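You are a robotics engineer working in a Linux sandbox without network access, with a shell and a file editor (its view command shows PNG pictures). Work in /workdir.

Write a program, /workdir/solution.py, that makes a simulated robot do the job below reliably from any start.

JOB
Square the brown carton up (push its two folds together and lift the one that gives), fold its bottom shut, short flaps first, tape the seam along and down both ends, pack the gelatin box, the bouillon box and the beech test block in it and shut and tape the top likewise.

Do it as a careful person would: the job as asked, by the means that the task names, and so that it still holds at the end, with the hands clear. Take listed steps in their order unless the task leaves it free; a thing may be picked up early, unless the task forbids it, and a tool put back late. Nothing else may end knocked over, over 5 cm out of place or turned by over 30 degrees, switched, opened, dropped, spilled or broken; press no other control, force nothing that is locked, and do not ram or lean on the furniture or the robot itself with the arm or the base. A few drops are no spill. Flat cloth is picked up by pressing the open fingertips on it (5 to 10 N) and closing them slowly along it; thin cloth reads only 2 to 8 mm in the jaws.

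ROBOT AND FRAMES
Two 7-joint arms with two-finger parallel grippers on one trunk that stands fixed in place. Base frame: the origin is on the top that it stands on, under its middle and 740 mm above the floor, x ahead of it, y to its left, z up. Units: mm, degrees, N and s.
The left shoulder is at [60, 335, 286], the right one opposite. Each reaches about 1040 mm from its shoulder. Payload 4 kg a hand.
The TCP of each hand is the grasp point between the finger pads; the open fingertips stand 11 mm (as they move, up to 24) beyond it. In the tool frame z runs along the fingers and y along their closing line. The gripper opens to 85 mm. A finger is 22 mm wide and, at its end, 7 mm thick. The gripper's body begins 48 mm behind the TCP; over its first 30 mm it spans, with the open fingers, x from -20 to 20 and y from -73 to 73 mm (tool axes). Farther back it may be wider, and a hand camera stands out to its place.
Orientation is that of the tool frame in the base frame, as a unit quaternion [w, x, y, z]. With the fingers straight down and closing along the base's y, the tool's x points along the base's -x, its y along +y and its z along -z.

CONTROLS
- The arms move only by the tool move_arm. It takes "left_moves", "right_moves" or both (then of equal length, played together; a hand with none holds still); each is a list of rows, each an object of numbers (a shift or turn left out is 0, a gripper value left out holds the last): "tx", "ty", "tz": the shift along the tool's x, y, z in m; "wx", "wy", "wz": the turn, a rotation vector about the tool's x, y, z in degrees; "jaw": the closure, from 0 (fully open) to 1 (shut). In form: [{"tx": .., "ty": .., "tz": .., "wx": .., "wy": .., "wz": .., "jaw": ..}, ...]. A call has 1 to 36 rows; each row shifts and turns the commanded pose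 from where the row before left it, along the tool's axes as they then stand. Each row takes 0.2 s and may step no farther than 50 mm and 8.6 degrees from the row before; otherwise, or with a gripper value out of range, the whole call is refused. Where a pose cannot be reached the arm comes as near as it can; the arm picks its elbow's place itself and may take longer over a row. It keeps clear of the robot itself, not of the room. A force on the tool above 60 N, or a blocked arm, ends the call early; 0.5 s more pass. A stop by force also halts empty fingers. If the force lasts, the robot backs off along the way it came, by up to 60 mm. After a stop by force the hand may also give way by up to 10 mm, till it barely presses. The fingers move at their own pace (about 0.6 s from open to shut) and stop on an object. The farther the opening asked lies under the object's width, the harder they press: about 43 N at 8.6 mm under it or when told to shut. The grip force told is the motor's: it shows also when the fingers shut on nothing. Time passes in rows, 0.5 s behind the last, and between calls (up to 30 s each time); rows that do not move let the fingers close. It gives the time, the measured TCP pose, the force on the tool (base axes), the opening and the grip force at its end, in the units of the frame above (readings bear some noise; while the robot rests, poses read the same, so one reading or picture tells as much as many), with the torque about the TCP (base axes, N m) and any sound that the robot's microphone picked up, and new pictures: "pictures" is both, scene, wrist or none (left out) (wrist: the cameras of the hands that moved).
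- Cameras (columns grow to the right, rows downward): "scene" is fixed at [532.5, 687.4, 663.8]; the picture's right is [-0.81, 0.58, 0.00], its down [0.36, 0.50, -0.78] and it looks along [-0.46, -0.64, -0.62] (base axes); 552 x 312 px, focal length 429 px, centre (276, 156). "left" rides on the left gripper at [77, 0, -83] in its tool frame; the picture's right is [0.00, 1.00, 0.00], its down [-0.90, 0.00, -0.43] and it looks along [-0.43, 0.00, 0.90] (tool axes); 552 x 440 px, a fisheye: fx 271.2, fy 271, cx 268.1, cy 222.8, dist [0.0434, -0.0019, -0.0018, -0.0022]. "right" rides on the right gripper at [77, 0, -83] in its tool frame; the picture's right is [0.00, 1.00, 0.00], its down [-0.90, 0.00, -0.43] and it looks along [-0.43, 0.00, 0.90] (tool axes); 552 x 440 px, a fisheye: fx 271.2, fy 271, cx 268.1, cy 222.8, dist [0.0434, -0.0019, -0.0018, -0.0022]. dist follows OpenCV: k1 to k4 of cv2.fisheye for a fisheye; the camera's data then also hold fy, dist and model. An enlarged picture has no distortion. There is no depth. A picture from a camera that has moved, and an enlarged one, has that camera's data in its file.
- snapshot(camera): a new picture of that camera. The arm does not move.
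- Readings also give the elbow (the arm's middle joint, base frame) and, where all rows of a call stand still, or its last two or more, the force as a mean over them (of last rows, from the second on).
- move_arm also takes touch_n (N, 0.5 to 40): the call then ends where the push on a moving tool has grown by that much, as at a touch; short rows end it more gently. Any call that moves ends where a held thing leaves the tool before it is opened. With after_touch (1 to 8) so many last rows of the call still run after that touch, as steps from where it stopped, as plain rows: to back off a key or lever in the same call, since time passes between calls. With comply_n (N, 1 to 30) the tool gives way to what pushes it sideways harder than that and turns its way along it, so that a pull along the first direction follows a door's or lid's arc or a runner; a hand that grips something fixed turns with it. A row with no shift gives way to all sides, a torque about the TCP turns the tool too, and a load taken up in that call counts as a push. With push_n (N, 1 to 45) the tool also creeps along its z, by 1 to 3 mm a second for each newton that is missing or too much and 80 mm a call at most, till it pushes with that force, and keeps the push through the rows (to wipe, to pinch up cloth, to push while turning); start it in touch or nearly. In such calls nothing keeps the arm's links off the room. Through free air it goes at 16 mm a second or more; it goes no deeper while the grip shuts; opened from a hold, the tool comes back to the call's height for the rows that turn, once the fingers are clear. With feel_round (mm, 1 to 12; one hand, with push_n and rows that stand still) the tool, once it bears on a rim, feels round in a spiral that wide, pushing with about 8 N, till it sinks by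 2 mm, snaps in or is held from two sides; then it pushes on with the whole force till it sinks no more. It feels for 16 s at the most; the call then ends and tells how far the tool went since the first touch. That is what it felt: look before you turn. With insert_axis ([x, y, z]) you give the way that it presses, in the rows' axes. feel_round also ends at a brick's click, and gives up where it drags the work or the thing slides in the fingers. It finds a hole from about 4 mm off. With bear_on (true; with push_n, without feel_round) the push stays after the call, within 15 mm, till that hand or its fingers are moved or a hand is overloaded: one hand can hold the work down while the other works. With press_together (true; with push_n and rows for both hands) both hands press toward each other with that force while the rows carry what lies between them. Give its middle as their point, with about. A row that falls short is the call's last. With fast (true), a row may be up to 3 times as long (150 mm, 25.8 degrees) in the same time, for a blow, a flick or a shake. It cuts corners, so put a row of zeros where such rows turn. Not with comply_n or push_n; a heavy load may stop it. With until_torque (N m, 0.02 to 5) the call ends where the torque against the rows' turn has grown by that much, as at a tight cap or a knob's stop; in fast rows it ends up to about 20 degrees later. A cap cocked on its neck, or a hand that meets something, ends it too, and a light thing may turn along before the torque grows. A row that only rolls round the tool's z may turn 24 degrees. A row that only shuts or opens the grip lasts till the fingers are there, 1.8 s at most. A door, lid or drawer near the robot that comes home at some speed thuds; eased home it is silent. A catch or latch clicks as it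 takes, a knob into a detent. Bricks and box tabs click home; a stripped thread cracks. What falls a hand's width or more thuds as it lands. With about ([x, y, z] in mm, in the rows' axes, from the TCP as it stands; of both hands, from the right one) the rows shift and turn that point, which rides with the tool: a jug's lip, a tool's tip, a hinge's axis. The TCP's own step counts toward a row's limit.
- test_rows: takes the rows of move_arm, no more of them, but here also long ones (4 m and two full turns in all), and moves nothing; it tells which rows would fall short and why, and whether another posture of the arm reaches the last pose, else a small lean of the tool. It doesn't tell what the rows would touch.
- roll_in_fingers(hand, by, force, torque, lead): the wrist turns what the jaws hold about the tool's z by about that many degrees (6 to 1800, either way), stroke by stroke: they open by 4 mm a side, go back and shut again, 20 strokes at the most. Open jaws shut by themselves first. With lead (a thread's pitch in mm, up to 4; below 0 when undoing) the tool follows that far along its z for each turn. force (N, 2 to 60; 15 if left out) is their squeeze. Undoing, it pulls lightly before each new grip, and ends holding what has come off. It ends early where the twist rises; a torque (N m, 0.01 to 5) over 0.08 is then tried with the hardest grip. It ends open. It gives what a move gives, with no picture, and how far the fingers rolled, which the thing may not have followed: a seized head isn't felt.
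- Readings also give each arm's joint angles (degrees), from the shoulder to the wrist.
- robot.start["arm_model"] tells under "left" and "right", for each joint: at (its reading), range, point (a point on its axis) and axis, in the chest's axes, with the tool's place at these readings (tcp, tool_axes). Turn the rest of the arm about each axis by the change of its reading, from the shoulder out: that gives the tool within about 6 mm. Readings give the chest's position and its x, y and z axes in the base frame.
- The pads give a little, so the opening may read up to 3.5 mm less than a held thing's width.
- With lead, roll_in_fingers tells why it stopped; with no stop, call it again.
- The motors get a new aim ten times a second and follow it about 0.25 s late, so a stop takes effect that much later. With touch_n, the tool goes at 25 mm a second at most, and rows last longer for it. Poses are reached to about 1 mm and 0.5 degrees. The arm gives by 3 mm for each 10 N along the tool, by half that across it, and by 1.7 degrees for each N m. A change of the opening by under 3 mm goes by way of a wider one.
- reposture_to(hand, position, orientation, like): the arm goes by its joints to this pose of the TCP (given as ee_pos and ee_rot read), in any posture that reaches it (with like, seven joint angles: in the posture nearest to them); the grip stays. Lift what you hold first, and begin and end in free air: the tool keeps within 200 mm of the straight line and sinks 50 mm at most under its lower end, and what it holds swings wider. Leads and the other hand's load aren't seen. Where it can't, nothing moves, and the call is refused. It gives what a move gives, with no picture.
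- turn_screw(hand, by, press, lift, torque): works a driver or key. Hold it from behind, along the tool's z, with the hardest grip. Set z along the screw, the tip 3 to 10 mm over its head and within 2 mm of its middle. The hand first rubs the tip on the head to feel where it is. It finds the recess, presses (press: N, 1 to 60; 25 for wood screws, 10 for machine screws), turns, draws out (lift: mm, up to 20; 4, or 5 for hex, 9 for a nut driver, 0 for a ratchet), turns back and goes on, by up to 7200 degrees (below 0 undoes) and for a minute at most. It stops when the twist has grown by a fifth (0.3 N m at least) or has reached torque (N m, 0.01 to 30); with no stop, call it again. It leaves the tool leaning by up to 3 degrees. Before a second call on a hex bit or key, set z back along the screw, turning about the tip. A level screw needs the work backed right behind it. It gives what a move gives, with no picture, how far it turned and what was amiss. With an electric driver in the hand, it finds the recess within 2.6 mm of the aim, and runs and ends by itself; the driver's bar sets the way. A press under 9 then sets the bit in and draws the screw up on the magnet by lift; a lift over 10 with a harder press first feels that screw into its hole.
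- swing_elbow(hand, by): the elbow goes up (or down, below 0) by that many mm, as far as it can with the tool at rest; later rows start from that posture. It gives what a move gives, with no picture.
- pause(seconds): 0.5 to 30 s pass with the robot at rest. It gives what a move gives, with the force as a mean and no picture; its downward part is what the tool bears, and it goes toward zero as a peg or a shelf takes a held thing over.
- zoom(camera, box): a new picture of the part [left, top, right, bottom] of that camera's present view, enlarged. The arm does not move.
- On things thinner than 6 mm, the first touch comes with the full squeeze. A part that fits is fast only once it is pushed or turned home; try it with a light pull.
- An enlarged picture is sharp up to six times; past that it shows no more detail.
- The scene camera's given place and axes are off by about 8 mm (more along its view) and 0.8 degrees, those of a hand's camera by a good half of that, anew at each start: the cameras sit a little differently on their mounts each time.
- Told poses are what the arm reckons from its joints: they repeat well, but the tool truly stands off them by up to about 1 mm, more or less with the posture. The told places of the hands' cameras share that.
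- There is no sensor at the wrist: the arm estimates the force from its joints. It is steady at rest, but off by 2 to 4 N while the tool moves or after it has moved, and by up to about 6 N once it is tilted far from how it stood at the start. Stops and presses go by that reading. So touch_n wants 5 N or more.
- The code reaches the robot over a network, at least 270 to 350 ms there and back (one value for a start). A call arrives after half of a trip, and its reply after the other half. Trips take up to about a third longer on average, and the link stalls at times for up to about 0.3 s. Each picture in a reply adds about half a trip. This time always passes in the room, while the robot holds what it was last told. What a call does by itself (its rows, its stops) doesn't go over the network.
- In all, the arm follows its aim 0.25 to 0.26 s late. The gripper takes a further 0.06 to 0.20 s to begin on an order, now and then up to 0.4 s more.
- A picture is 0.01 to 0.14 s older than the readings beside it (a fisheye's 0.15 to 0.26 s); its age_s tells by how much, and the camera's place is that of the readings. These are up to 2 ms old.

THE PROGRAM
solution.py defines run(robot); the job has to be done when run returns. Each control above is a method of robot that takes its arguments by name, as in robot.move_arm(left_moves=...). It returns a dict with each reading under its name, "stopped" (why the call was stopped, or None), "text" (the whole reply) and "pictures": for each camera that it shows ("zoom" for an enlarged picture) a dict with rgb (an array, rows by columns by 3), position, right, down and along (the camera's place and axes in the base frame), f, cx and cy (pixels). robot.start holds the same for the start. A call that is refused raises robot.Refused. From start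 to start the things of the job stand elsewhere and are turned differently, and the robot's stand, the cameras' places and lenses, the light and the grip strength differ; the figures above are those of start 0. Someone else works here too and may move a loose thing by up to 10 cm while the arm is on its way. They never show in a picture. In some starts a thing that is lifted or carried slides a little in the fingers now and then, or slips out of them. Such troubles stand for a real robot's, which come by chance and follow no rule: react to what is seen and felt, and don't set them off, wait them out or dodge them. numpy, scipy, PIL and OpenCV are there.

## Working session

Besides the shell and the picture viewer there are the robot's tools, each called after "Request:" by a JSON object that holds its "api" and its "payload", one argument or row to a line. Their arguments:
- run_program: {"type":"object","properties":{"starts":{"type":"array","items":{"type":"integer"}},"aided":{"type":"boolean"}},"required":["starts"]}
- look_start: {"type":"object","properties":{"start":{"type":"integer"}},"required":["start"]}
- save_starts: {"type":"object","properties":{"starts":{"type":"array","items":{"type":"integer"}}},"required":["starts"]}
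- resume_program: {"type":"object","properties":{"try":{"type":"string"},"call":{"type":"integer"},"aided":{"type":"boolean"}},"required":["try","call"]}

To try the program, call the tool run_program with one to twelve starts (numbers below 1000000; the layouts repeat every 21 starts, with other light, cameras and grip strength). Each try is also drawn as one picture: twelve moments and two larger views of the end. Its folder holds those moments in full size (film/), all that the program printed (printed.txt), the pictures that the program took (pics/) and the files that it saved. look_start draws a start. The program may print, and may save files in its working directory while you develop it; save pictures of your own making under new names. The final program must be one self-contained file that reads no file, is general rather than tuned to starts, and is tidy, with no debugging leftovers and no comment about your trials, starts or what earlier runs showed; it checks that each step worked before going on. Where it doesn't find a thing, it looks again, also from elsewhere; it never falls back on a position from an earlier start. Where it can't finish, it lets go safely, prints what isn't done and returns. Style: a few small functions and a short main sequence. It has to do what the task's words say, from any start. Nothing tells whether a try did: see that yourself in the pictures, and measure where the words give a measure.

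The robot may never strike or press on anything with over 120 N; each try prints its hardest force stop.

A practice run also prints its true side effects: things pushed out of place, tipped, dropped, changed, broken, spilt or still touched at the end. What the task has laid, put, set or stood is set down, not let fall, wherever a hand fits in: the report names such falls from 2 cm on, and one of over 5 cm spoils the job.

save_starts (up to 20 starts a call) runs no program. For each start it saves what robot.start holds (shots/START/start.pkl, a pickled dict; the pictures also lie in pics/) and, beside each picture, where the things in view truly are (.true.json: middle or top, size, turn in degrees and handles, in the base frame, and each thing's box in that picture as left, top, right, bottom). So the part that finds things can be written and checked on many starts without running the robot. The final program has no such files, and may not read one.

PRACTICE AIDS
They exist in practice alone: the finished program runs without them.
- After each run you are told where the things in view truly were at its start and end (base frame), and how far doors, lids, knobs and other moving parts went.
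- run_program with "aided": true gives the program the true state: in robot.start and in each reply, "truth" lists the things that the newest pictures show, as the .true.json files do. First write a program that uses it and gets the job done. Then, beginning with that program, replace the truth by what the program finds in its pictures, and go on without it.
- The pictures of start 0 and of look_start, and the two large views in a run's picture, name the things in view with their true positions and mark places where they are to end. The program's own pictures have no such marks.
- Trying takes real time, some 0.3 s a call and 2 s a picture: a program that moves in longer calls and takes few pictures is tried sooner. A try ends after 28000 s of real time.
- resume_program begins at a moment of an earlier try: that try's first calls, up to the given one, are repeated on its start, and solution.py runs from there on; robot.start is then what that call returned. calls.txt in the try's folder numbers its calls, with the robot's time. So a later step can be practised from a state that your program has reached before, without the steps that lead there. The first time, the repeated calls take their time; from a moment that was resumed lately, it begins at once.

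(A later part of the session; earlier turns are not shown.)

```bash
cd /workdir && cat src/f_job.py
```

```text
# ---------------------------------------------------------------- picking and placing

OVER_FLAPS = 200


def from_above(T, height=110):
    return [shifted(T, height * Z), T]


def first(options, what):
    for option in options:
        return option
    raise OutOfReach(f"no arm can reach {what}")


def carry(arms, h, A, B, height=110):
    """Down to A, up again, across, and down to B."""
    return from_above(A) + arms.over_bench(h, shifted(A, height * Z), shifted(B, height * Z)) + [B]


def pick_up(scene, thing, h, grip, way):
    """Takes a thing in a posture that suits the way that the hand is to go from the grip's pose."""
    arms, width = scene.arms, thing.width
    path = scene.approach(thing, lambda: {h: way(thing.pose @ grip)})[h]
    arms.set_opening([h], min(85, width + 32))
    arms.feel({h: path[:2]})
    if thing is scene.gun:
        arms.set_opening([h], 0)
    else:
        arms.close_gently(h, width)
    if not arms.grips(h) or not -6 < arms.opening(h) - width < 2:
        raise Failed(f"the fingers missed the {thing.name}")
    arms.held[h] = thing, grip
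    if thing is scene.gun and not thing.form.any():
        thing.core = grip @ scene.core_in_hand(h)
    arms.shift([h], 110 * Z, step=20)


def put_down(scene, h, goal, height=110, slack=22):
    """Lowers the held thing till it stands, at most slack above the goal."""
    arms = scene.arms
    thing, grip = arms.held[h]
    arms.reach({h: from_above(goal @ grip, height)})
    if thing is scene.gun and not thing.form.any():
        grip = scene.grip_on_gun(h)
    if arms.move({h: shifted(goal @ grip, 22 * Z)}, step=10, touch_n=12):
        arms.move({h: shifted(goal @ grip, -6 * Z)}, step=3, touch_n=7)
    elif apart(arms.at(h), goal @ grip)[0] > slack:
        arms.dead_ends[h].append(arms.aim[h])
        arms.move({h: shifted(goal @ grip, height * Z)}, step=20)
        raise Failed(f"the {thing.name} came down on something")
    thing.pose, thing.fell = goal, thing is scene.gun and thing.form.any()
    del arms.held[h]
    arms.set_opening([h], arms.opening(h) + 8)
    arms.shift([h], height * Z, step=20)


def can_take(arms, h, thing, T, grip, room=8):
    """Whether the hand can come down on the thing at T, clear of the other things."""
    return arms.gap_to_things(carried(T @ grip, hand_balls(thing.width + 12)), thing) > -3 and arms.can(h, from_above(T @ grip), room)


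def item_grips(arms, item, T, leans, depth, room, carton_pose=None):
    """The hands and grips with which the item can be taken at T, also with the open carton at carton_pose."""
    for lean, h, out in itertools.product(leans, HANDS[::1 if T[1, 3] > 0 else -1], (X, -X)):
        grip = pose((item.form[2] + 20 - depth) * Z, leaning(out, lean))
        hand = carried(T @ grip, hand_balls(item.width + 12))
        if carton_pose is None or box_gap(hand, *spanning(carton_pose, [-114, -121, 0], [114, 121, 180])) > min(room, 22) - 6:
            if can_take(arms, h, item, T, grip, room):
                yield h, grip


def work_zone(scene):
    """Boxes round the parts of the bench that the carton and the hands will sweep before the packing is done."""
    carton, site = copy(scene.carton), pose(scene.site[:3, 3])
    zone = [spanning(site, [-138, -138, 0], [138, 138, 0])]
    if carton.stance != "upright":
        zone += [spanning(site, [0, -135, 0], [155, 135, 0]), spanning(site, [-45, -600, 0], [140, 600, 0])]
    if carton.stance == "lying":
        zone += [(T, carton.bounds()[1] + 15) for start in (carton.pose, scene.flat_place) for T in sliding(scene, start)]
        if carton.form[0] <= 18:
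            carton.pose = scene.flat_place
        hand = carried(np.array(pinning(carton, *way_to_pin(scene.arms, carton))[:3]), hand_balls(0)).reshape(-1, 4)
        zone += [(lying_at(x, y, 0), np.full(3, min(r, 28) + 12)) for x, y, z, r in hand if z - r < 37]
    return zone


def in_the_way(item, T, zone, margin=0):
    return any(within(carried(T, item.solids(item.form)), box, margin).any() for box in zone)


def free_places(scene, thing, radius, yaws=range(0, 180, 45)):
    """Places for the thing outside the work zone and a hand's width from other things, those near the site first."""
    zone = work_zone(scene) + [(T, half + [25, 40, 0]) for T, half in (other.box() for other in scene.arms.standing(thing))]
    spots = GRID[::2, ::2][(scene.open_bench & (norm(GRID - scene.site[:3, 3], axis=2) < radius))[::2, ::2]]
    spots = spots[within(spots, scene.bench, -80 if thing is scene.gun else -36) & ~np.any([within(spots, box, 25) for box in zone], 0)]
    for p, yaw in itertools.product(sorted(spots, key=lambda p: norm(p - scene.site[:3, 3])), yaws):
        T = lying_at(*p[:2], yaw) @ pose(-thing.middle())
        if not in_the_way(thing, T, zone, 5) and scene.arms.room(carried(T, thing.balls())) > 10:
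            yield T


def ways_to_pack(scene, item, T, carton_pose, room):
    """The hands, grips and slots that take the item from T into the carton, with the hand's camera over its middle."""
    for h, grip in item_grips(scene.arms, item, T, (0, 10, -10), 14, room, carton_pose):
        slot = item.packed() @ lying_at(0, 0, 180 * (grip[0, 0] < 0))
        if scene.arms.can(h, carry(scene.arms, h, T @ grip, carton_pose @ slot @ grip, OVER_FLAPS), room):
            yield h, grip, slot


def begin_stroke(scene, thing, way, shifts):
    """Takes shut fingers to the start of way(R, shift), for the first shift that a hand can make. Returns hand and path."""
    arms = scene.arms
    arms.set_opening(HANDS, 0)
    for by, lean, h, angle in itertools.product(shifts, (0, 25, 45), HANDS[::1 if thing.pose[1, 3] > 0 else -1], range(0, 360, 45)):
        path = partial(way, leaning(heading(angle), lean), by)
        if arms.gap_to_things(carried(np.array(path()), hand_balls(0)), thing) > 0 and arms.can(h, path(), 16):
            return h, scene.approach(thing, lambda: {h: path()})[h]
    raise OutOfReach(f"no arm can reach the {thing.name}")


def end_stroke(scene, thing, h, by):
    scene.arms.shift([h], 110 * Z)
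    thing.pose = shifted(thing.pose, by)
    scene.find(thing, [scene.picture(h)])
    scene.arms.rest(*HANDS)


def draw_out(scene, thing):
    """Slides a thing under the fingertips out of a place where no hand can take it."""
    arms = scene.arms

    def gain(by):
        places = [carried(shifted(thing.pose, share * by), thing.balls()) for share in (0.3, 0.6, 1)]
        room = sum(min(arms.room(balls), arms.gap_to_things(balls, thing), 80) for balls in places)
        return room - norm(thing.top() + by - scene.site[:3, 3]) / 3 + 500 * within(thing.top()[None] + by, scene.bench, -50).all()

    def way(R, by):
        T = touching(thing.top(), R, -Z)
        return from_above(T) + from_above(shifted(T, by))[::-1]

    h, path = begin_stroke(scene, thing, way, sorted(70 * heading(np.arange(0, 360, 30)[:, None]), key=gain)[:-5:-1])
    by = (path[2] - path[1])[:3, 3]
    arms.feel({h: shifted(path[1], 15 * Z)})
    arms.move({h: shifted(path[1], -10 * Z)}, step=3, touch_n=6)
    arms.move({h: [shifted(arms.aim[h], shift - 4 * Z) for shift in (0, by)]}, step=8)
    end_stroke(scene, thing, h, by)


def grips_in_reach(scene, thing, grips):
    """What grips() gives once the thing has been drawn out far enough for a grip."""
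    for _ in range(3):
        if found := list(grips()):
            return found
        draw_out(scene, thing)
    return list(grips())


def shift_item(scene, item, places):
    """Takes the item to the first of the places that a hand can carry it to."""
    arms = scene.arms
    arms.rest(*HANDS)
    grips = list(item_grips(arms, item, item.pose, (0, 20, -20, 35), 20, 8))
    grips = grips or grips_in_reach(scene, item, lambda: item_grips(arms, item, item.pose, (0, 10, -10, 25, -25, 40), 16, 3))
    goals = (place @ lying_at(0, 0, yaw) for place in places for yaw in (0, 180))
    h, grip, goal = first(((h, grip, goal) for goal in goals for h, grip in grips if arms.can(h, [goal @ grip], 18)
                           and arms.can(h, carry(arms, h, item.pose @ grip, goal @ grip))), f"a free place for the {item.name}")
    pick_up(scene, item, h, grip, lambda T: carry(arms, h, T, goal @ grip))
    put_down(scene, h, goal)
    scene.find(item, [scene.picture(h)])


def places_to_pack_from(scene, item, carton_pose):
    return (T for T in free_places(scene, item, 470) if any(ways_to_pack(scene, item, T, carton_pose, 15)))


def set_aside(scene, item):
    """Takes an item out of the carton's way, if possible to where it can be packed from."""
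    if in_the_way(item, item.pose, work_zone(scene)):
        in_reach = (T for T in free_places(scene, item, 950) if any(item_grips(scene.arms, item, T, (0, 20), 20, 40, scene.site)))
        shift_item(scene, item, itertools.chain(places_to_pack_from(scene, item, scene.site), in_reach))


def pack(scene, item):
    arms, carton = scene.arms, scene.carton
    if item not in arms.things:
        return
    arms.rest(*HANDS)
    if not any(ways_to_pack(scene, item, item.pose, carton.pose, 3)):
        shift_item(scene, item, places_to_pack_from(scene, item, carton.pose))
        arms.rest(*HANDS)
    h, grip, slot = first(ways_to_pack(scene, item, item.pose, carton.pose, 3), f"the {item.name}")
    pick_up(scene, item, h, grip, lambda T: carry(arms, h, T, carton.pose @ slot @ grip, OVER_FLAPS))
    scene.approach(carton, lambda: {h: from_above(carton.pose @ slot @ grip, OVER_FLAPS)})
    put_down(scene, h, carton.pose @ slot, OVER_FLAPS, 86 - item.form[2])
    if not scene.is_packed(item, scene.picture(h)):
        raise Failed(f"the {item.name} does not show in the carton")


# ---------------------------------------------------------------- setting the carton up

def sliding(scene, start):
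    """The flat carton's way to its place. It turns with the fingers only while it slides, so a short way gets a detour."""
    detour = max(0, 80 - apart(start, scene.flat_place)[0]) * SIDE[scene.gun_hand] * Y
    return [shifted(between(start, scene.flat_place, k / 4), detour * sin(45 * k)) for k in range(5)]


def drag_into_place(scene):
    """Slides the flat carton under the fingertips to where both hands reach its folds."""
    arms, carton = scene.arms, scene.carton

    def way(grip):
        return from_above(carton.pose @ grip, 170) + [T @ grip for T in sliding(scene, carton.pose)[1:]]

    for slack in (1, 1.2, 1.5, 2.5):
        if near(carton.pose, scene.flat_place, 14 * slack, 4 * slack):
            return
        arms.rest(*HANDS)
        grips = [pose([x, 0, 14], leaning(out, 0)) for x in (0, -60, 60) for out in (X, -X, Y, -Y)]
        h, grip = first(((h, grip) for grip in grips for h in HANDS if arms.can(h, way(grip))), "the flat carton")
        path = scene.approach(carton, lambda: {h: way(grip)})[h]
        arms.move({h: shifted(path[1], 90 * Z)})
        arms.feel({h: shifted(path[1], 18 * Z)})
        arms.move({h: path[1]}, step=4)
        arms.move({h: path[2:]}, step=10, angle=3)
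        arms.shift([h], 100 * Z)
        carton.pose = scene.flat_place
        scene.look_at_carton()
    raise Failed("the flat carton does not follow the fingers")


def against(point, out, lean, depth, forward):
    """Shut fingers whose flank touches point from the side out, depth above their tips, the wrist tipped ahead."""
    ahead = unit(X - out * out[0])
    R = leaning(out, lean)
    R = axes(R[:, 2] * cos(forward) - ahead * sin(forward), R[:, 0])
    return pose(point - R @ [-11, 0, 22 - depth], R)


def at_low_fold(carton, angle, push):
    """The hand that backs the fold which stays on the bench, while the walls stand at this angle."""
    e, late = carton.pose[:3, 0], max(0, angle - 50)
    return against(carton.low_fold() + (push - BOARD * sin(angle)) * e + (5 + late / 5) * Z, -e, 0.7 * late, 0, 32 + late / 4)


def at_high_fold(carton, angle, push=0):
    """The hand on the fold that gives: under it with the fingers' flank, and past upright with their tips."""
    e = carton.pose[:3, 0]
    foot = carton.low_fold() + (LENGTH - push) * e + BOARD * Z
    along, normal = cos(angle) * e + sin(angle) * Z, sin(angle) * e - cos(angle) * Z
    lean, depth = np.interp(angle, [0, 40], [0, 10]), np.interp(angle, [2, 20, 45], [0.4, 8, 14])
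    T = against(foot + WIDTH * along + BOARD * normal, e, lean, depth, 32)
    return T if angle < 90 else touching(foot + (WIDTH - 18) * along + BOARD * normal, T[:3, :3], -normal)


def fold_hands(carton):
    """The hand for the fold that gives, and the hand for the other fold."""
    return HANDS[::1 if carton.pose[1, 0] > 0 else -1]


def push_open(scene):
    """Pushes the two folds together and lifts the one that gives."""
    arms, carton = scene.arms, scene.carton
    if carton.form[0] > 18:
        return
    drag_into_place(scene)
    (lifter, stopper), low, high = fold_hands(carton), partial(at_low_fold, carton), partial(at_high_fold, carton)
    arms.set_opening(HANDS, 0)
    paths = scene.approach(carton, lambda: {stopper: from_above(low(2, -15), 90) + [low(55, 0), low(88, 0)],
                                            lifter: from_above(high(2, -15), 90) + [high(55), high(88)]})
    arms.feel({h: path[:2] for h, path in paths.items()})
    arms.move({stopper: low(2, 12), lifter: high(2, 14)}, step=3)
    arms.move({lifter: [high(10, 13), high(20, 11)]}, step=3)
    sweep = [(a, np.interp(a, [20, 55], [3, 0])) for a in np.r_[20:88:16j]] + [(a, 0) for a in np.r_[80:22:9j]] + [(22, -15)]
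    arms.move({stopper: [low(*place) for place in sweep], lifter: [high(*place) for place in sweep]}, step=14)
    arms.shift(HANDS, 90 * Z)
    carton.open_to(33)
    scene.look_at_carton()
    if carton.form[0] <= 18:
        raise Failed("the fold did not give")


def pinning(carton, swing, lean):
    """The path on which the fingertips pin a lower flap to the bench. They come from ahead, or from swing further round."""
    e, ahead = carton.pose[:3, 0], carton.pose[:3, 1] * np.sign(carton.pose[0, 1])
    R = leaning(e * sin(swing) - ahead * cos(swing), -lean)
    T = touching(carton.low_fold() + 98 * e + np.copysign(112, cos(swing)) * ahead + BOARD * Z, R, -Z)
    return [shifted(T, 8 * Z - 50 * R[:, 2]), shifted(T, 8 * Z)] + 3 * [shifted(T, -7 * Z)]


def way_to_pin(arms, carton):
    def fits(way):
        return any(room > 0 for _, room, _, _ in arms.ways(fold_hands(carton)[1], pinning(carton, *way), True, 100))

    return first(filter(fits, [(0, 52), (152, 58), (152, 62), (152, 65), (160, 65)]), "a flap to pin")


def square_up(scene):
    """Pins a flap to the bench and takes the walls past upright, as they spring back."""
    arms, carton = scene.arms, scene.carton
    if carton.form[0] > 72:
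        return
    (lifter, pinner), high = fold_hands(carton), partial(at_high_fold, carton)
    arms.set_opening(HANDS, 0)
    way = way_to_pin(arms, carton)
    paths = scene.approach(carton, lambda: {pinner: pinning(carton, *way),
                                            lifter: from_above(high(carton.form[0] - 6, -15), 90) + [high(55), high(88), high(135)]})
< truncated lines 308-435 >
...side=False):
    """Paths on which the fingertips of the two hands follow a pair of flaps through these angles."""
    carton, paths = scene.carton, {}
    axis, half, drop, radius, leans, thick = {"short": (X, LENGTH / 2, BOARD, 55, (12, 12), 4),
                                              "long": (Y, WIDTH / 2, 0, 50, (10, 26), 1)}[kind]
    axis = axis * np.sign((carton.pose[:3, :3] @ axis) @ [1, SIDE[scene.gun_hand], 0])
    for h, out, lean in zip((OTHER[scene.gun_hand], scene.gun_hand), (-axis, axis), leans):
        paths[h] = []
        for a in angles:
            along, normal = Z * cos(a) - out * sin(a), out * cos(a) + Z * sin(a)
            R = leaning(out, np.interp(a, [-30, 25, 100, 150], [0, lean, lean, 0]))
            point = half * out + (carton.rim - drop) * Z + radius * along + (0 if inside else thick) * normal
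            paths[h].append(carton.pose @ touching(point, R, normal if inside else -normal))
    return paths


def bend_flaps(scene, kind, start, end, back):
    """Bends a pair of flaps from start to end and follows them back. Returns False if they jam on the way."""
    arms, inside = scene.arms, end < start

    def sweep(a, b):
        return on_flaps(scene, kind, np.linspace(a, b, int(abs(b - a) / 8) + 2), inside)

    arms.set_opening(HANDS, 25 if kind == "short" else 42)
    paths = scene.approach(scene.carton, lambda: {
        h: from_above(shifted(path[0], (0 if inside else 25) * path[0][:3, 0] * [1, 1, 0]), 70) + path
        for h, path in sweep(start, end).items()})
    free = arms.move(paths, step=20, touch_n=18)
    if free:
        arms.move(sweep(end, back))
    arms.move({h: shifted(arms.aim[h], (scene.carton.rim + 130 - arms.aim[h][2, 3]) * Z) for h in HANDS}, step=20)
    return free


def spread_long_flaps(scene):
    if not bend_flaps(scene, "long", scene.carton.form[2] + 20, -80, -30):
        raise Failed("the long flaps do not bend outward")
    scene.carton.form[2] = -40
    scene.look_at_carton()


def fold_flaps(scene):
    """Overbends the short flaps so that they stay level, then creases the long ones over them."""
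    carton = scene.carton
    if carton.form[2] > 15:
        spread_long_flaps(scene)
    bend_flaps(scene, "short", min(carton.form[1], 60) - 5, 168, 85)
    carton.form[1] = 90
    if not bend_flaps(scene, "long", carton.form[2] - 12, 91, 30):
        raise Failed("the long flaps jam on the short ones")
    carton.form[2] = 45
    scene.look_at_carton()


class Taping:
    """Poses and moves of the hand with the tape gun. Places are the roller's, from the middle of the seam."""

    END = LENGTH / 2 + BOARD + Gun.ROLLER_RADIUS
    DOWN, PUSH = -47, 8

    def __init__(self, scene, grip):
        self.arms, self.h, self.carton = scene.arms, scene.gun_hand, scene.carton
        self.grip, self.offset = grip, np.zeros(3)

    def seam(self):
        return self.carton.pose @ pose((self.carton.rim + 2.5) * Z + self.offset)

    def tool(self, x, z, tilt, force=0 * Z):
        """The aim at which the roller presses with that force, as the arm gives."""
        roller = self.seam() @ pose([x, 0, z], axes(Y, Z * sin(tilt) - X * cos(tilt)))
        T, force = roller @ inv(Gun.ROLLER) @ self.grip, self.carton.pose[:3, :3] @ force
        lever = roller[:3, 3] - T[:3, 3]
        return shifted(T, 0.45 * force + 3e-5 * np.cross(np.cross(lever, force), lever))

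    def outline(self):
        return [self.tool(*place) for place in (
            (-self.END - 16, 18, -22), (-self.END - 16, self.DOWN, -22), (-self.END, 12, -22), (-5, 12, -22),
            (0, 12, -22), (self.END, 12, 15), (self.END, self.DOWN, 15), (self.END, self.DOWN, -8), (self.END + 40, 20, 0))]

    def press(self, x, z, tilt, normal):
        """Rolls to a place, and corrects the carton's place by where the roller bears on it."""
        give, _ = apart(self.tool(x, z, tilt), self.tool(x, z, tilt, -self.PUSH * normal))
        for _ in range(6):
            self.arms.move({self.h: self.tool(x, z, tilt, -self.PUSH * normal)}, step=5, angle=3)
            roller = inv(self.seam()) @ self.arms.at(self.h) @ inv(self.grip) @ Gun.ROLLER
            miss = normal @ (roller[:3, 3] - [x, 0, z])
            self.offset += miss * normal
            if abs(miss) < give / 4:
                return
        raise Failed("the roller does not bear on the carton")

    def start(self):
        """Up the first end and along the first half of the seam."""
        arms, h, top = self.arms, self.h, Gun.ROLLER_RADIUS
        arms.feel({h: self.outline()[:2]})
        for z in (self.DOWN, -8):
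            self.press(-self.END, z, -22, -X)
        arms.move({h: [self.tool(-113, 6, -22), self.tool(-110, top - 1, -22)]}, step=3)
        for x in (-100, -55, -5):
            self.press(x, top, -22, Z)

    def finish(self):
        """Along the second half of the seam and down the other end, where tipping the gun back cuts the tape."""
        arms, h, top = self.arms, self.h, Gun.ROLLER_RADIUS
        for x, tilt in ((30, -18), (62, -2), (85, 13)):
            self.press(x, top, tilt, Z)
        corner = [self.tool(self.END - top + 15 * sin(a), 14 * cos(a), 15) for a in (0, 30, 60, 90)]
        arms.move({h: [self.tool(108, top, 15, -self.PUSH * Z), *corner, self.tool(self.END + 2, -8, 15)]}, step=4)
        for z in (-10, self.DOWN):
            self.press(self.END, z, 15, X)
        for tilt in range(8, -17, -6):
            blade = max(0, 13.8 * cos(tilt) - 24 * sin(tilt) - top)
            arms.move({h: self.tool(self.END + blade, self.DOWN, tilt, -self.PUSH * X)}, angle=3)
            if "snap" in arms.reply["text"]:
                break

    def lift_off(self):
        """Away from the carton, and so far that the tape tears if it is not cut."""
        roller = inv(self.seam()) @ self.arms.at(self.h) @ inv(self.grip) @ Gun.ROLLER
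        out = (roller[2, 3] < 0) * np.sign(roller[0, 3]) * self.carton.pose[:3, 0]
        self.arms.move({self.h: [shifted(self.arms.aim[self.h], by) for by in (30 * out, 30 * out + 75 * Z, 150 * Z - 20 * out)]}, step=12)


def holding(carton, x, y, height, aside=1):
    """A hand whose fingertips press on the long flaps: square across the seam, or leant aside for the tape gun."""
    R = leaning(heading(-43 * aside), 24 + 15 * aside)
    return carton.pose @ touching(np.array([x, y, carton.rim + 2.5 + height]), R, -Z)


def hold_shut(scene, holder, postures):
    """Presses the long flaps down, and sees where that has left the carton.

    The fingers come together before the hand leans aside, or they would turn the carton with them.
    """
    arms, carton = scene.arms, scene.carton
    holds = [(62, 0, 100, 0), (62, 0, -2, 0), (62, 0, -5, 0), (62, 0, -5, 0.5), (62, 0, -6)]
    path = scene.approach(carton, lambda: {holder: [holding(carton, *hold) for hold in holds]}, postures)[holder]
    arms.move({holder: path[:2]}, step=6)
    arms.set_opening([holder], 36)
    arms.move({holder: path[2:]}, step=6, angle=5)
    shut = copy(carton)
    shut.form = np.array([carton.form[0], 90, 90])
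    found = scene.fit(shut, [scene.picture(holder)], [carton.pose @ lying_at(0, 0, yaw) for yaw in (-10, 0, 10)], rigid=True)
    if not (2 < arms.give(holder)[2] < 10.5 and found and near(found[0], carton.pose, 22, 9)):
        raise Failed("the long flaps do not lie shut under the fingers")
    carton.pose, carton.form = found[0], shut.form


def look_at_end(scene, end):
    """A picture of the seam and of one end of the carton."""
    arms, carton = scene.arms, scene.carton

    def views():
        for h, across, height in itertools.product(HANDS[::1 if edge[1] > -end * 120 else -1], (0, -70, 70), (270, 330)):
            eye = carried(carton.pose, np.array([[end * 240, across, carton.rim + height]]))[0]
            for up in (end * X, -Y, Y):
                yield h, view(eye, edge, carton.pose[:3, :3] @ up)

    edge = carried(carton.pose, np.array([[end * LENGTH / 2, 0, carton.rim]]))[0]
    arms.rest(*HANDS)
    return scene.picture_from(*first(((h, T) for h, T in views() if arms.can(h, [T], 35)), "a view of the carton's end"))


def is_taped(carton, picture, end):
    """Whether one half of the seam and the wall below it look unlike the bare card beside them."""
    looks = cv2.blur(np.dstack([picture.tint, 0.5 * np.log(picture.grey + 4.0)]), (3, 3))
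    on_top = [(end * x, carton.rim + 3) for x in range(0, 101, 5)]
    on_wall = [(end * (LENGTH / 2 + BOARD), carton.rim - down) for down in range(14, 31, 2)]
    for places in (on_top, on_wall):
        lines = carried(carton.pose, np.array([[[x, y, z] for x, z in places] for y in (-10, 10, -40, 40)]))
        seen = picture.sample(looks, lines)
        if np.median(norm(seen[:2] - seen[2:], axis=2)) < 0.06:
            return False
    return True


def on_handle(lean, x, out=X):
    """A grip on the gun's handle, with the hand's camera toward out and the wrist leant the other way."""
    return pose([x, 0, 31], leaning(out, -lean))


def pick_up_gun(scene, h, grip, work):
    """Takes the gun, if possible in a posture that the arm can keep on its way to the work's path and along it."""
    arms, down = scene.arms, from_above(scene.gun.pose @ grip)
    onward = arms.over_bench(h, down[0], work[0]) + work
    if not arms.can(h, down + onward, 0):
        onward = []
    pick_up(scene, scene.gun, h, grip, lambda T: from_above(T) + onward)


def tip_gun_over(scene):
    """Pushes the gun off the rim of its roll and onto its side plate."""
    gun = scene.gun

    def way(R, by):
        start, end = (touching(gun.top() + shift, R, -Z) for shift in (-by - 34 * Z, by + 4 * Z))
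        return from_above(start) + from_above(end)[::-1]

    toward_plate = 55 * sin(gun.form[0]) * gun.pose[:3, 1]
    h, path = begin_stroke(scene, gun, way, [toward_plate])
    scene.arms.feel({h: path[:3]})
    gun.form = np.zeros(2)
    end_stroke(scene, gun, h, toward_plate)


def take_stray_gun(scene):
    """Takes the gun with a grip that leads home, or else to a place with such a grip. Returns the hand and its goal."""
    arms, gun, hands = scene.arms, scene.gun, (scene.gun_hand, OTHER[scene.gun_hand])
    if abs(gun.form[0]) == 90:
        tip_gun_over(scene)
    options = [on_handle(lean, x, out) for out, leans in ((X, (25, 0, 45, -20, 60)), (-X, (0, -30, 20))) for x in (18, -15) for lean in leans]
    grips = grips_in_reach(scene, gun, lambda: ((h, grip) for h in hands for grip in options if can_take(arms, h, gun, gun.pose, grip)))
    homeward = [grip for grip in options if can_take(arms, hands[0], gun, gun.home, grip)]
    relays = (T for T in free_places(scene, gun, 950, range(0, 360, 45))
              if any(can_take(arms, hands[0], gun, T, grip, 20) for grip in homeward))
    goal, h, grip = first(((T, h, grip) for T in itertools.chain([gun.home], relays) for h, grip in grips
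                           if can_take(arms, h, gun, T, grip)), "the tape gun")
    pick_up_gun(scene, h, grip, from_above(goal @ grip))
    return h, goal


def hand_over(arms, giver, taker, grip):
    arms.set_opening([taker], 0)
    if not arms.grips(taker):
        raise Failed("the other hand missed the tape gun")
    arms.held[taker] = arms.held.pop(giver)[0], grip
    arms.set_opening([giver], 60)


def turn_gun_over(scene):
    """The other hand takes the hanging gun by the end of its handle and turns it round for a new grip."""
    arms, h, helper = scene.arms, scene.gun_hand, OTHER[scene.gun_hand]
    hanging, grip = pose([180, 160 * SIDE[h], 300], axes(heading(45 * SIDE[h]), -Z)), arms.held[h][1]
    tail = [pose([-40, 0, 29], axes(X, -Z) @ turn(Z, angle)) for angle in (0, 90, 180)]
    turning, away = [hanging @ T for T in tail], hanging @ grip @ pose(-110 * Z)
    arms.set_opening([helper], 60)
    arms.reach({h: [hanging @ grip, away]})
    arms.reach({helper: from_above(turning[0], 70) + turning})
    arms.feel({helper: turning[0]})
    hand_over(arms, h, helper, tail[0])
    arms.move({h: away})
    arms.move({helper: turning})
    arms.feel({h: hanging @ grip})
    hand_over(arms, helper, h, grip)
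    scene.gun.form = (180, 0) - scene.gun.form
    arms.shift([helper], 70 * Z)
    arms.rest(helper)


def put_gun_back(scene):
    """Lays the gun where it was found, with its side plate down. Where one grip does not do, it takes more."""
    arms, gun = scene.arms, scene.gun
    for _ in range(4):
        arms.rest(*HANDS)
        h, goal = (scene.gun_hand, gun.home) if arms.held else take_stray_gun(scene)
        if gun.is_home() and gun.form.any():
            turn_gun_over(scene)
        put_down(scene, h, goal)
        scene.find(gun, [scene.picture(h)])
        if gun.is_home() and not gun.form.any():
            return
    raise Failed("the tape gun does not lie where it was found")


def fetch_gun(scene):
    arms, gun, h = scene.arms, scene.gun, scene.gun_hand

    def grips():
        options = itertools.starmap(on_handle, [(45, 24), (45, 8), (52, -10), (58, -24), (68, -24), (25, 28)])
        return (grip for grip in options if can_take(arms, h, gun, gun.pose, grip) and arms.can(h, Taping(scene, grip).outline()))

    arms.rest(*HANDS)
    if gun.form.any() or next(grips(), None) is None:
        put_gun_back(scene)
    taping = Taping(scene, first(grips(), "the tape gun"))
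    pick_up_gun(scene, h, taping.grip, taping.outline())
    return taping


def draw_tape(scene):
    """One hand holds the long flaps shut while the other draws the tape over them and down both ends."""
    arms, carton, h, holder = scene.arms, scene.carton, scene.gun_hand, OTHER[scene.gun_hand]
    taping, ahead, beside = fetch_gun(scene), (62, 0, -6), (15, -55, -5)
    postures = arms.best_postures({h: taping.outline(), holder: [holding(carton, *hold) for hold in 4 * [ahead] + 5 * [beside]]})
    hold_shut(scene, holder, postures)
    arms.reach({h: taping.outline()}, postures)
    try:
        taping.grip = scene.grip_on_gun(h)
        taping.start()
        arms.shift([holder], 40 * Z, step=6)
        arms.move({holder: [holding(carton, 50, -58, 35), holding(carton, 15, -55, 12)]}, step=15, opening=17)
        arms.move({holder: holding(carton, *beside)}, step=4)
        taping.grip = scene.grip_on_gun(h)
        taping.finish()
        carton.taped_as = carton.stance
    finally:
        taping.lift_off()
    arms.move({holder: holding(carton, 15, -60, 60)}, step=10)


def tape_seam(scene):
    carton, gun = scene.carton, scene.gun
    if carton.taped_as != carton.stance:
        draw_tape(scene)
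    if scene.arms.held or gun.form.any() or not gun.is_home():
        put_gun_back(scene)
    pictures = {end: look_at_end(scene, end) for end in (-1, 1)}
    scene.find(carton, list(pictures.values()))
    if not all(is_taped(carton, picture, end) for end, picture in pictures.items()):
        carton.taped_as = None
        raise Failed("the tape does not lie along the seam and down both ends")
```

```bash
cd /workdir && cat src/e_scene.py src/g_main.py
```

```text
# ---------------------------------------------------------------- finding things

CELL = 8
GRID = np.dstack([*np.mgrid[-960:960:CELL, -960:960:CELL], np.zeros((1920 // CELL,) * 2)])
UNSEEN = [(X, 610, 2000), (-X, 90, 2000), (Y, 700, 2000), (-Y, 700, 2000), (X, 380, 280)]   # side, distance, height
SURVEY = [([200, 180, 560], [60, 150, 0], -X),               # eye, target and up of the left hand's views
          ([220, 60, 450], [100, 380, 0], -Y),
          ([330, 370, 450], [120, 90, 0], X - Y),
          ([420, 200, 440], [130, 130, 0], X + Y)]


def colour_cast(picture):
    """By how much the bench's tint in this picture differs from its own."""
    tints = picture.sample(picture.tint, GRID)[(norm(GRID - 100 * X, axis=2) < 280) & (picture.sample(picture.clear, GRID) == 1)]
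    bluer_half = tints[np.argsort(tints @ [1, -1])[:len(tints) // 2]]
    return np.median(bluer_half, 0) - TINTS["bench"]


def without_specks(mask, least_width):
    disc = cv2.getStructuringElement(cv2.MORPH_ELLIPSE, (least_width // CELL | 1,) * 2)
    return cv2.morphologyEx(np.uint8(mask), cv2.MORPH_OPEN, disc)


def largest_patch(mask):
    _, labels, stats, _ = cv2.connectedComponentsWithStats(without_specks(mask, 100))
    return labels == 1 + np.argmax(np.r_[stats[1:, cv2.CC_STAT_AREA], 0])


def leaning_board(T, left, right, front):
    return spanning(T @ pose(front * Y, turn(X, -22)), [left, 0, 0], [right, 250, 305])


class Scene:
    """Knows where the bench and the things are, and looks for them with the hands' cameras."""

    def __init__(self, robot):
        self.robot, self.arms = robot, Arms(robot)
        self.carton, self.gun = Carton(), Gun()
        self.items = [Item("gelatin box", "purple", [85, 54, 30], (-1, -23, 90)),
                      Item("bouillon box", "green", [75, 46, 32], (1, -25, 90)),
                      Item("beech test block", "brown", [40, 60, 35], (0, 47, -90))]
        self.arms.things = [self.carton, self.gun, *self.items]
        self.arms.furniture = [(pose(out * (reach + 1000)), np.array([1000, 1000, height])) for out, reach, height in UNSEEN]
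        self.calibration = {}
        self.bench = self.open_bench = self.flat_place = self.site = self.gun_hand = None

    def loose_items(self):
        return [item for item in self.items if item in self.arms.things]

    def picture(self, h, masked=True):
        shot = self.robot.snapshot(camera=h)["pictures"][h]
        robot_balls = np.vstack([TRUNK, *map(self.arms.balls, HANDS)]) if masked else TRUNK[:0]
        return Picture(shot, robot_balls).correct(*self.calibration[h])

    def picture_from(self, h, T):
        self.arms.reach({h: [T]})
        return self.picture(h)

    def look_round(self, h):
        self.arms.rest(OTHER[h])
        return [self.picture_from(h, view(*np.array(row) * [1, SIDE[h], 1])) for row in SURVEY]

    def survey(self):
        """Calibrates both cameras, maps the bench, finds the things and picks the place to work at."""
        arms, pictures = self.arms, []
        arms.move({h: shifted(arms.aim[h], (400 - arms.aim[h][2, 3]) * Z) for h in HANDS})
        for h in sorted(HANDS, key=lambda h: SIDE[h] * arms.aim[h][1, 3]):
            self.calibration[h] = np.eye(4), 0
            own = self.look_round(h)
            self.calibration[h] = mount_error(own), colour_cast(own[0])
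            pictures += [p.correct(*self.calibration[h]) for p in own]
        self.take_stock(pictures)

    def take_stock(self, pictures):
        self.map_bench(pictures)
        self.find_all(pictures)
        self.gun.home = self.gun.pose
        self.gun_hand = "left" if self.gun.pose[1, 3] > 0 else "right"
        self.site, x = (lying_at(230, -88, 0), 215) if self.gun_hand == "left" else (lying_at(234, 85, -90), 230)
        self.flat_place = lying_at(x, 0, np.copysign(90, self.carton.pose[1, 0]))

    def map_bench(self, pictures):
        """Finds the bench and the instruction board on it. Behind and beside the bench the arms keep out."""
        def share(masks):
            seen = np.sum([p.sample(mask & p.clear, GRID) for p, mask in zip(pictures, masks)], 0)
            return seen / np.maximum(looks, 1)

        looks = np.sum([p.sample(p.clear, GRID) for p in pictures], 0)
        blue, brown = share(p.tint @ [-1, 1] > 0.1 for p in pictures), share(p.votes(["brown"]) > 0 for p in pictures)
        top = without_specks(cv2.morphologyEx(np.uint8(blue > 0.5), cv2.MORPH_CLOSE, np.ones((3, 3))), 110) > 0
        centre, size, angle = cv2.minAreaRect(GRID[top][:, :2].astype(np.float32))
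        T, (long, short) = lying_at(*centre, angle + 90 * (size[0] < size[1])), np.sort(size)[::-1] / 2
        self.bench = self.arms.bench = T, np.array([long, short, 0])
        card = largest_patch(within(GRID, self.bench) & (brown > 0.7))
        board = GRID[largest_patch(within(GRID, self.bench, -20) & (blue < 0.35) & (looks > 0.9) & ~card)]
        T = T @ lying_at(0, 0, 180 * (carried(inv(T), GRID[card])[:, 1].mean() > 0))     # y toward the wall
        far = np.sign(T[:3, 0] @ T[:3, 3])
        self.arms.furniture = [spanning(T, [-2000, short, 0], [2000, 2000, 2000]),
                               spanning(T, [far * long, -2000, 0], [far * 2000, 2000, 2000]),
                               spanning(T, [-far * (long + 150), -2000, 0], [-far * 2000, 0, 45]),
                               leaning_board(T, -far * (long + 255), -far * 2000, 50)]
        self.open_bench = within(GRID, self.bench)
        if len(board):
            def front(frame):
                points = carried(inv(frame), board)
                return points[points[:, 1] < points[:, 1].min() + 50]

            T = max((T @ lying_at(0, 0, yaw) for yaw in range(-30, 31, 2)), key=lambda frame: len(front(frame)))
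            (left, y, _), (right, _, _) = front(T).min(0) - CELL, front(T).max(0) + CELL
            self.arms.furniture.append(leaning_board(T, left, right, y))
            self.open_bench &= ~within(GRID, spanning(T, [left - 20, y - 20, 0], [right + 20, 2000, 0]))

    def votes(self, thing, picture):
        """The picture's votes for the thing, without those of the pixels that other things account for."""
        votes = np.where(picture.floor(self.bench), -1, picture.votes(thing.colours))
        if thing is self.gun and thing.fell:
            votes[picture.has(STEEL_TINT)] = 0                  # its side plate may be on top
        for other in self.arms.standing():
            if other.name != thing.name:
                solids = carried(other.pose, other.solids(other.form) * [1.04, 1.04, 1])
                votes.flat[picture.cover(PIXELS, solids)] = 0
        return votes

    def fit(self, thing, pictures, guesses, rigid=False):
        """Fits the thing's outline to its colours in the pictures. Returns its pose and form, or None."""
        votes = [self.votes(thing, p) for p in pictures]

        def covered(x, grown=1):
            solids = carried(lying_at(*x[:3]), thing.solids(x[3:]) * [grown, grown, 1])
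            return np.concatenate([p.cover(v, solids) for p, v in zip(pictures, votes)])

        def score(x):
            return covered(x).sum() - 5 * np.abs(x[3:] - thing.form).sum()

        def best(form):
            starts = sorted((np.r_[T[:2, 3], bearing(T[:3, 0]), form] for T in guesses), key=score)
            return climb(score, max((climb(score, x, steps, 0) for x in starts[-3:]), key=score), steps, 4)

        steps = [8, 8, 4, *np.multiply(thing.give, not rigid)]
        x = best(thing.form)
        for other in map(best, thing.stances() if thing.fell else []):
            x = other if score(other) > score(x) + 0.1 * abs(score(x)) else x
        inner, outer = covered(x), covered(x, 1.4)
        filled = (inner > 0).sum() / max(100, (inner != 0).sum())
        spilt = ((outer > 0.8).sum() - (inner > 0.8).sum()) / max(100, (outer != 0).sum() - (inner != 0).sum())
        self.quality = filled, spilt
        on_bench = within(carried(lying_at(*x[:3]), thing.middle()[None]), self.bench, 120 if thing.fell else 20).all()
        return (lying_at(*x[:3]), x[3:]) if on_bench and filled > 0.5 and spilt < 0.5 else None

    def likely_poses(self, thing, pictures):
        """Poses round the spot of the bench that looks most like the thing."""
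        centre, half = thing.bounds()
        votes = np.array([p.sample(self.votes(thing, p), GRID + centre[2] * Z) for p in pictures])
        share = np.maximum(votes, 0).sum(0) / (np.abs(votes).sum(0) + 0.1) * self.open_bench
        spread = np.sqrt(half[0] * half[1]) / CELL
        blob = cv2.GaussianBlur(share, (0, 0), 0.6 * spread) - 1.3 * cv2.GaussianBlur(share, (0, 0), 1.6 * spread)
        x, y, _ = GRID.reshape(-1, 3)[blob.argmax()]
        return [lying_at(x, y, yaw) @ pose(-thing.middle()) for yaw in range(0, 360, 20)]

    def recognise(self, thing, pictures):
        """Looks for the thing in these pictures, first where it was. Returns whether it is there."""
        guesses = [thing.pose] + (self.likely_poses(thing, pictures) if thing.fell else [])
        found = thing.pose is not None and self.fit(thing, pictures, guesses)
        if not found:
            found = self.fit(thing, pictures, self.likely_poses(thing, pictures))
            if found and thing is self.carton and found[1][0] < 15:
                found = self.slots_first(found[0], pictures), found[1]
        if found:
            thing.pose, thing.form = found
        return bool(found)

    @staticmethod
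    def slots_first(T, pictures):
        """Turns the flat carton's pose so that x points from the slots in its upper layer to the fold that gives."""
        lines = np.array([[[x, y, 12] for y in np.r_[-115:-60:5, 65:120:5]] for x in np.arange(-12, 13) - (LENGTH - WIDTH) / 2])

        def darkness(T):
            greys = [np.median(p.sample(p.grey, carried(T, lines)), axis=1) for p in pictures
                     if p.sample(p.clear, carried(T, lines)).mean() > 0.9]
            return np.mean([np.median(grey) - grey.min() for grey in greys] or 0)

        return max((T, T @ lying_at(0, 0, 180)), key=darkness)

    def find(self, thing, pictures):
        """Finds the thing in these pictures, or else by looking round."""
        if self.recognise(thing, pictures):
            return
        if not any(self.recognise(thing, self.look_round(h)) for h in HANDS if h not in self.arms.held):
            raise Failed(f"the {thing.name} is nowhere to be seen")

    def find_all(self, pictures):
        for thing in self.arms.things:
            self.find(thing, pictures)

    def is_packed(self, item, picture):
        """Whether a picture into the carton shows the item. If so it no longer counts as a thing on the bench."""
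        floor = picture.cover(PIXELS, carried(self.carton.pose, slab(30 * Z, [LENGTH - 30, WIDTH - 30, 0])[None]))
        own, grey = picture.votes(item.colours).flat[floor] > 0, picture.grey.flat[floor]
        if "brown" in item.colours:
            own &= grey > 1.3 * np.median(grey[own])            # wood is lighter than card in its own shade
        if own.mean() > 0.02:
            self.arms.things.remove(item)
        return item not in self.arms.things

    def core_in_hand(self, h):
        """Where the red core of the gun's roll shows, in the frame of the hand that holds the gun."""
        picture, core = self.picture(h, masked=False), inv(self.arms.held[h][1]) @ self.gun.core
        votes, rim = picture.votes(["red"]), Gun.CORE_RADIUS * heading(np.arange(0, 360, 15)[None, :, None])
        sight = axes((inv(core) @ CAMERA)[:3, 3], Y)

        def slipped(x):
            return core @ pose(sight @ x[:3], turn(Y, x[3]))

        def covered(x):
            return picture.cover(votes, carried(self.arms.at(h) @ slipped(x), rim))

        x = climb(lambda x: covered(x).sum(), np.zeros(4), [4, 4, 8, 2], 4)
        return slipped(x) if covered(x).mean() > 0.7 and near(slipped(x), core, 60, 25) else core

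    def grip_on_gun(self, h):
        """Looks how the gun sits in the hand, as it may slide and tip between the fingers."""
        grip = self.gun.core @ inv(self.core_in_hand(h))
        self.arms.held[h] = self.gun, grip
        return grip

    def look_at_carton(self):
        """Finds the carton from both sides, or with the one hand that is free."""
        centre, pictures = self.site[:3, 3], []
        for h in sorted(set(HANDS) - set(self.arms.held), key=lambda h: SIDE[h] * self.arms.aim[h][1, 3]):
            out = np.array([110, 240 * SIDE[h], 0])
            pictures.append(self.picture_from(h, view(centre + out + 500 * Z, centre + 80 * Z, out)))
        self.find(self.carton, pictures)
        return pictures

    def approach(self, thing, plan, like=None):
        """Takes the hands to the starts of the paths that plan() gives, and makes sure that the thing is still there."""
        paths, place, form = plan(), thing.pose, thing.form
        self.arms.reach(paths, like)
        seen = self.recognise(thing, [self.picture(h) for h in paths]) and near(place, thing.pose, 15, 10)
        if thing is self.carton:
            thing.pose, thing.form = place, form                # from so near it is seen less well than before
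            if not seen:
                self.look_at_carton()
                if seen := near(place, thing.pose, 15, 10):
                    self.arms.rest(*set(HANDS) - set(paths))
                    self.arms.reach(plan(), like)
        if not seen or (thing.fell and not np.allclose(thing.form, form, atol=6)):
            raise Failed(f"the {thing.name} is not where it was")
        return plan()


# ---------------------------------------------------------------- the job

def steps(scene):
    yield "find the things", Scene.survey
    for item in scene.items:
        yield f"move the {item.name} out of the way", partial(set_aside, item=item)
    yield "bring the carton within reach", drag_into_place
    yield "push the carton open", push_open
    yield "square it up", square_up
    yield "stand it bottom up", stand_on_its_top
    yield "turn it for taping", slide_to_site
    yield "fold the bottom shut", fold_flaps
    yield "tape the bottom", tape_seam
    yield "turn the carton over", turn_upright
    yield "open the top wide", spread_long_flaps
    for item in scene.items:
        yield f"pack the {item.name}", partial(pack, item=item)
    yield "fold the top shut", fold_flaps
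    yield "tape the top", tape_seam


def let_go(scene):
    """Draws empty hands back, returns what a hand holds to where it took it, and rests the arms."""
    arms = scene.arms
    for h in HANDS:
        if h not in arms.held:
            if arms.reply[h + "_finger_force"] > 2.5:
                arms.set_opening([h], min(85, arms.opening(h) + 12))
            with suppress(Failed):
                upright = arms.aim[h][2, 2] < -0.9
                arms.draw_back(h, max(70, upright * (250 - arms.aim[h][2, 3])))
    arms.rest(*HANDS)
    for h, (thing, _) in list(arms.held.items()):
        put_down(scene, h, thing.pose)
    arms.rest(*HANDS)


def recover(scene):
    """Lets go, looks where everything is, and puts right what has strayed."""
    let_go(scene)
    if scene.site is None:
        return
    arms, carton = scene.arms, scene.carton
    pictures = [picture for h in HANDS for picture in scene.look_round(h)]
    scene.find(carton, pictures)
    for item in scene.loose_items():
        if carton.stance == "upright" and (not scene.recognise(item, pictures) or carton.surrounds(item)):
            arms.rest(*HANDS)
            centre = carton.pose[:3, 3]
            scene.is_packed(item, scene.picture_from(scene.gun_hand, view(centre + 400 * Z, centre, SIDE[scene.gun_hand] * Y)))
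    scene.find_all(pictures)
    for item in scene.loose_items():
        set_aside(scene, item)
    bring_back_to_site(scene)


def attempt(scene, step, tries=7):
    """Does a step, and begins it anew after a mishap."""
    for k in range(tries):
        try:
            if k:
                recover(scene)
            return step(scene)
        except (Failed, scene.robot.Refused) as mishap:
            if k == tries - 1:
                raise
            print(f"Trying again: {mishap}.")


def run(robot):
    scene = Scene(robot)
    to_do = list(steps(scene))
    try:
        while to_do:
            attempt(scene, to_do[0][1])
            del to_do[0]
    except (Failed, robot.Refused) as mishap:
        print(f"Gave up: {mishap}. Not done: {'; '.join(name for name, _ in to_do)}.")
    with suppress(Failed, robot.Refused):
        let_go(scene)
```

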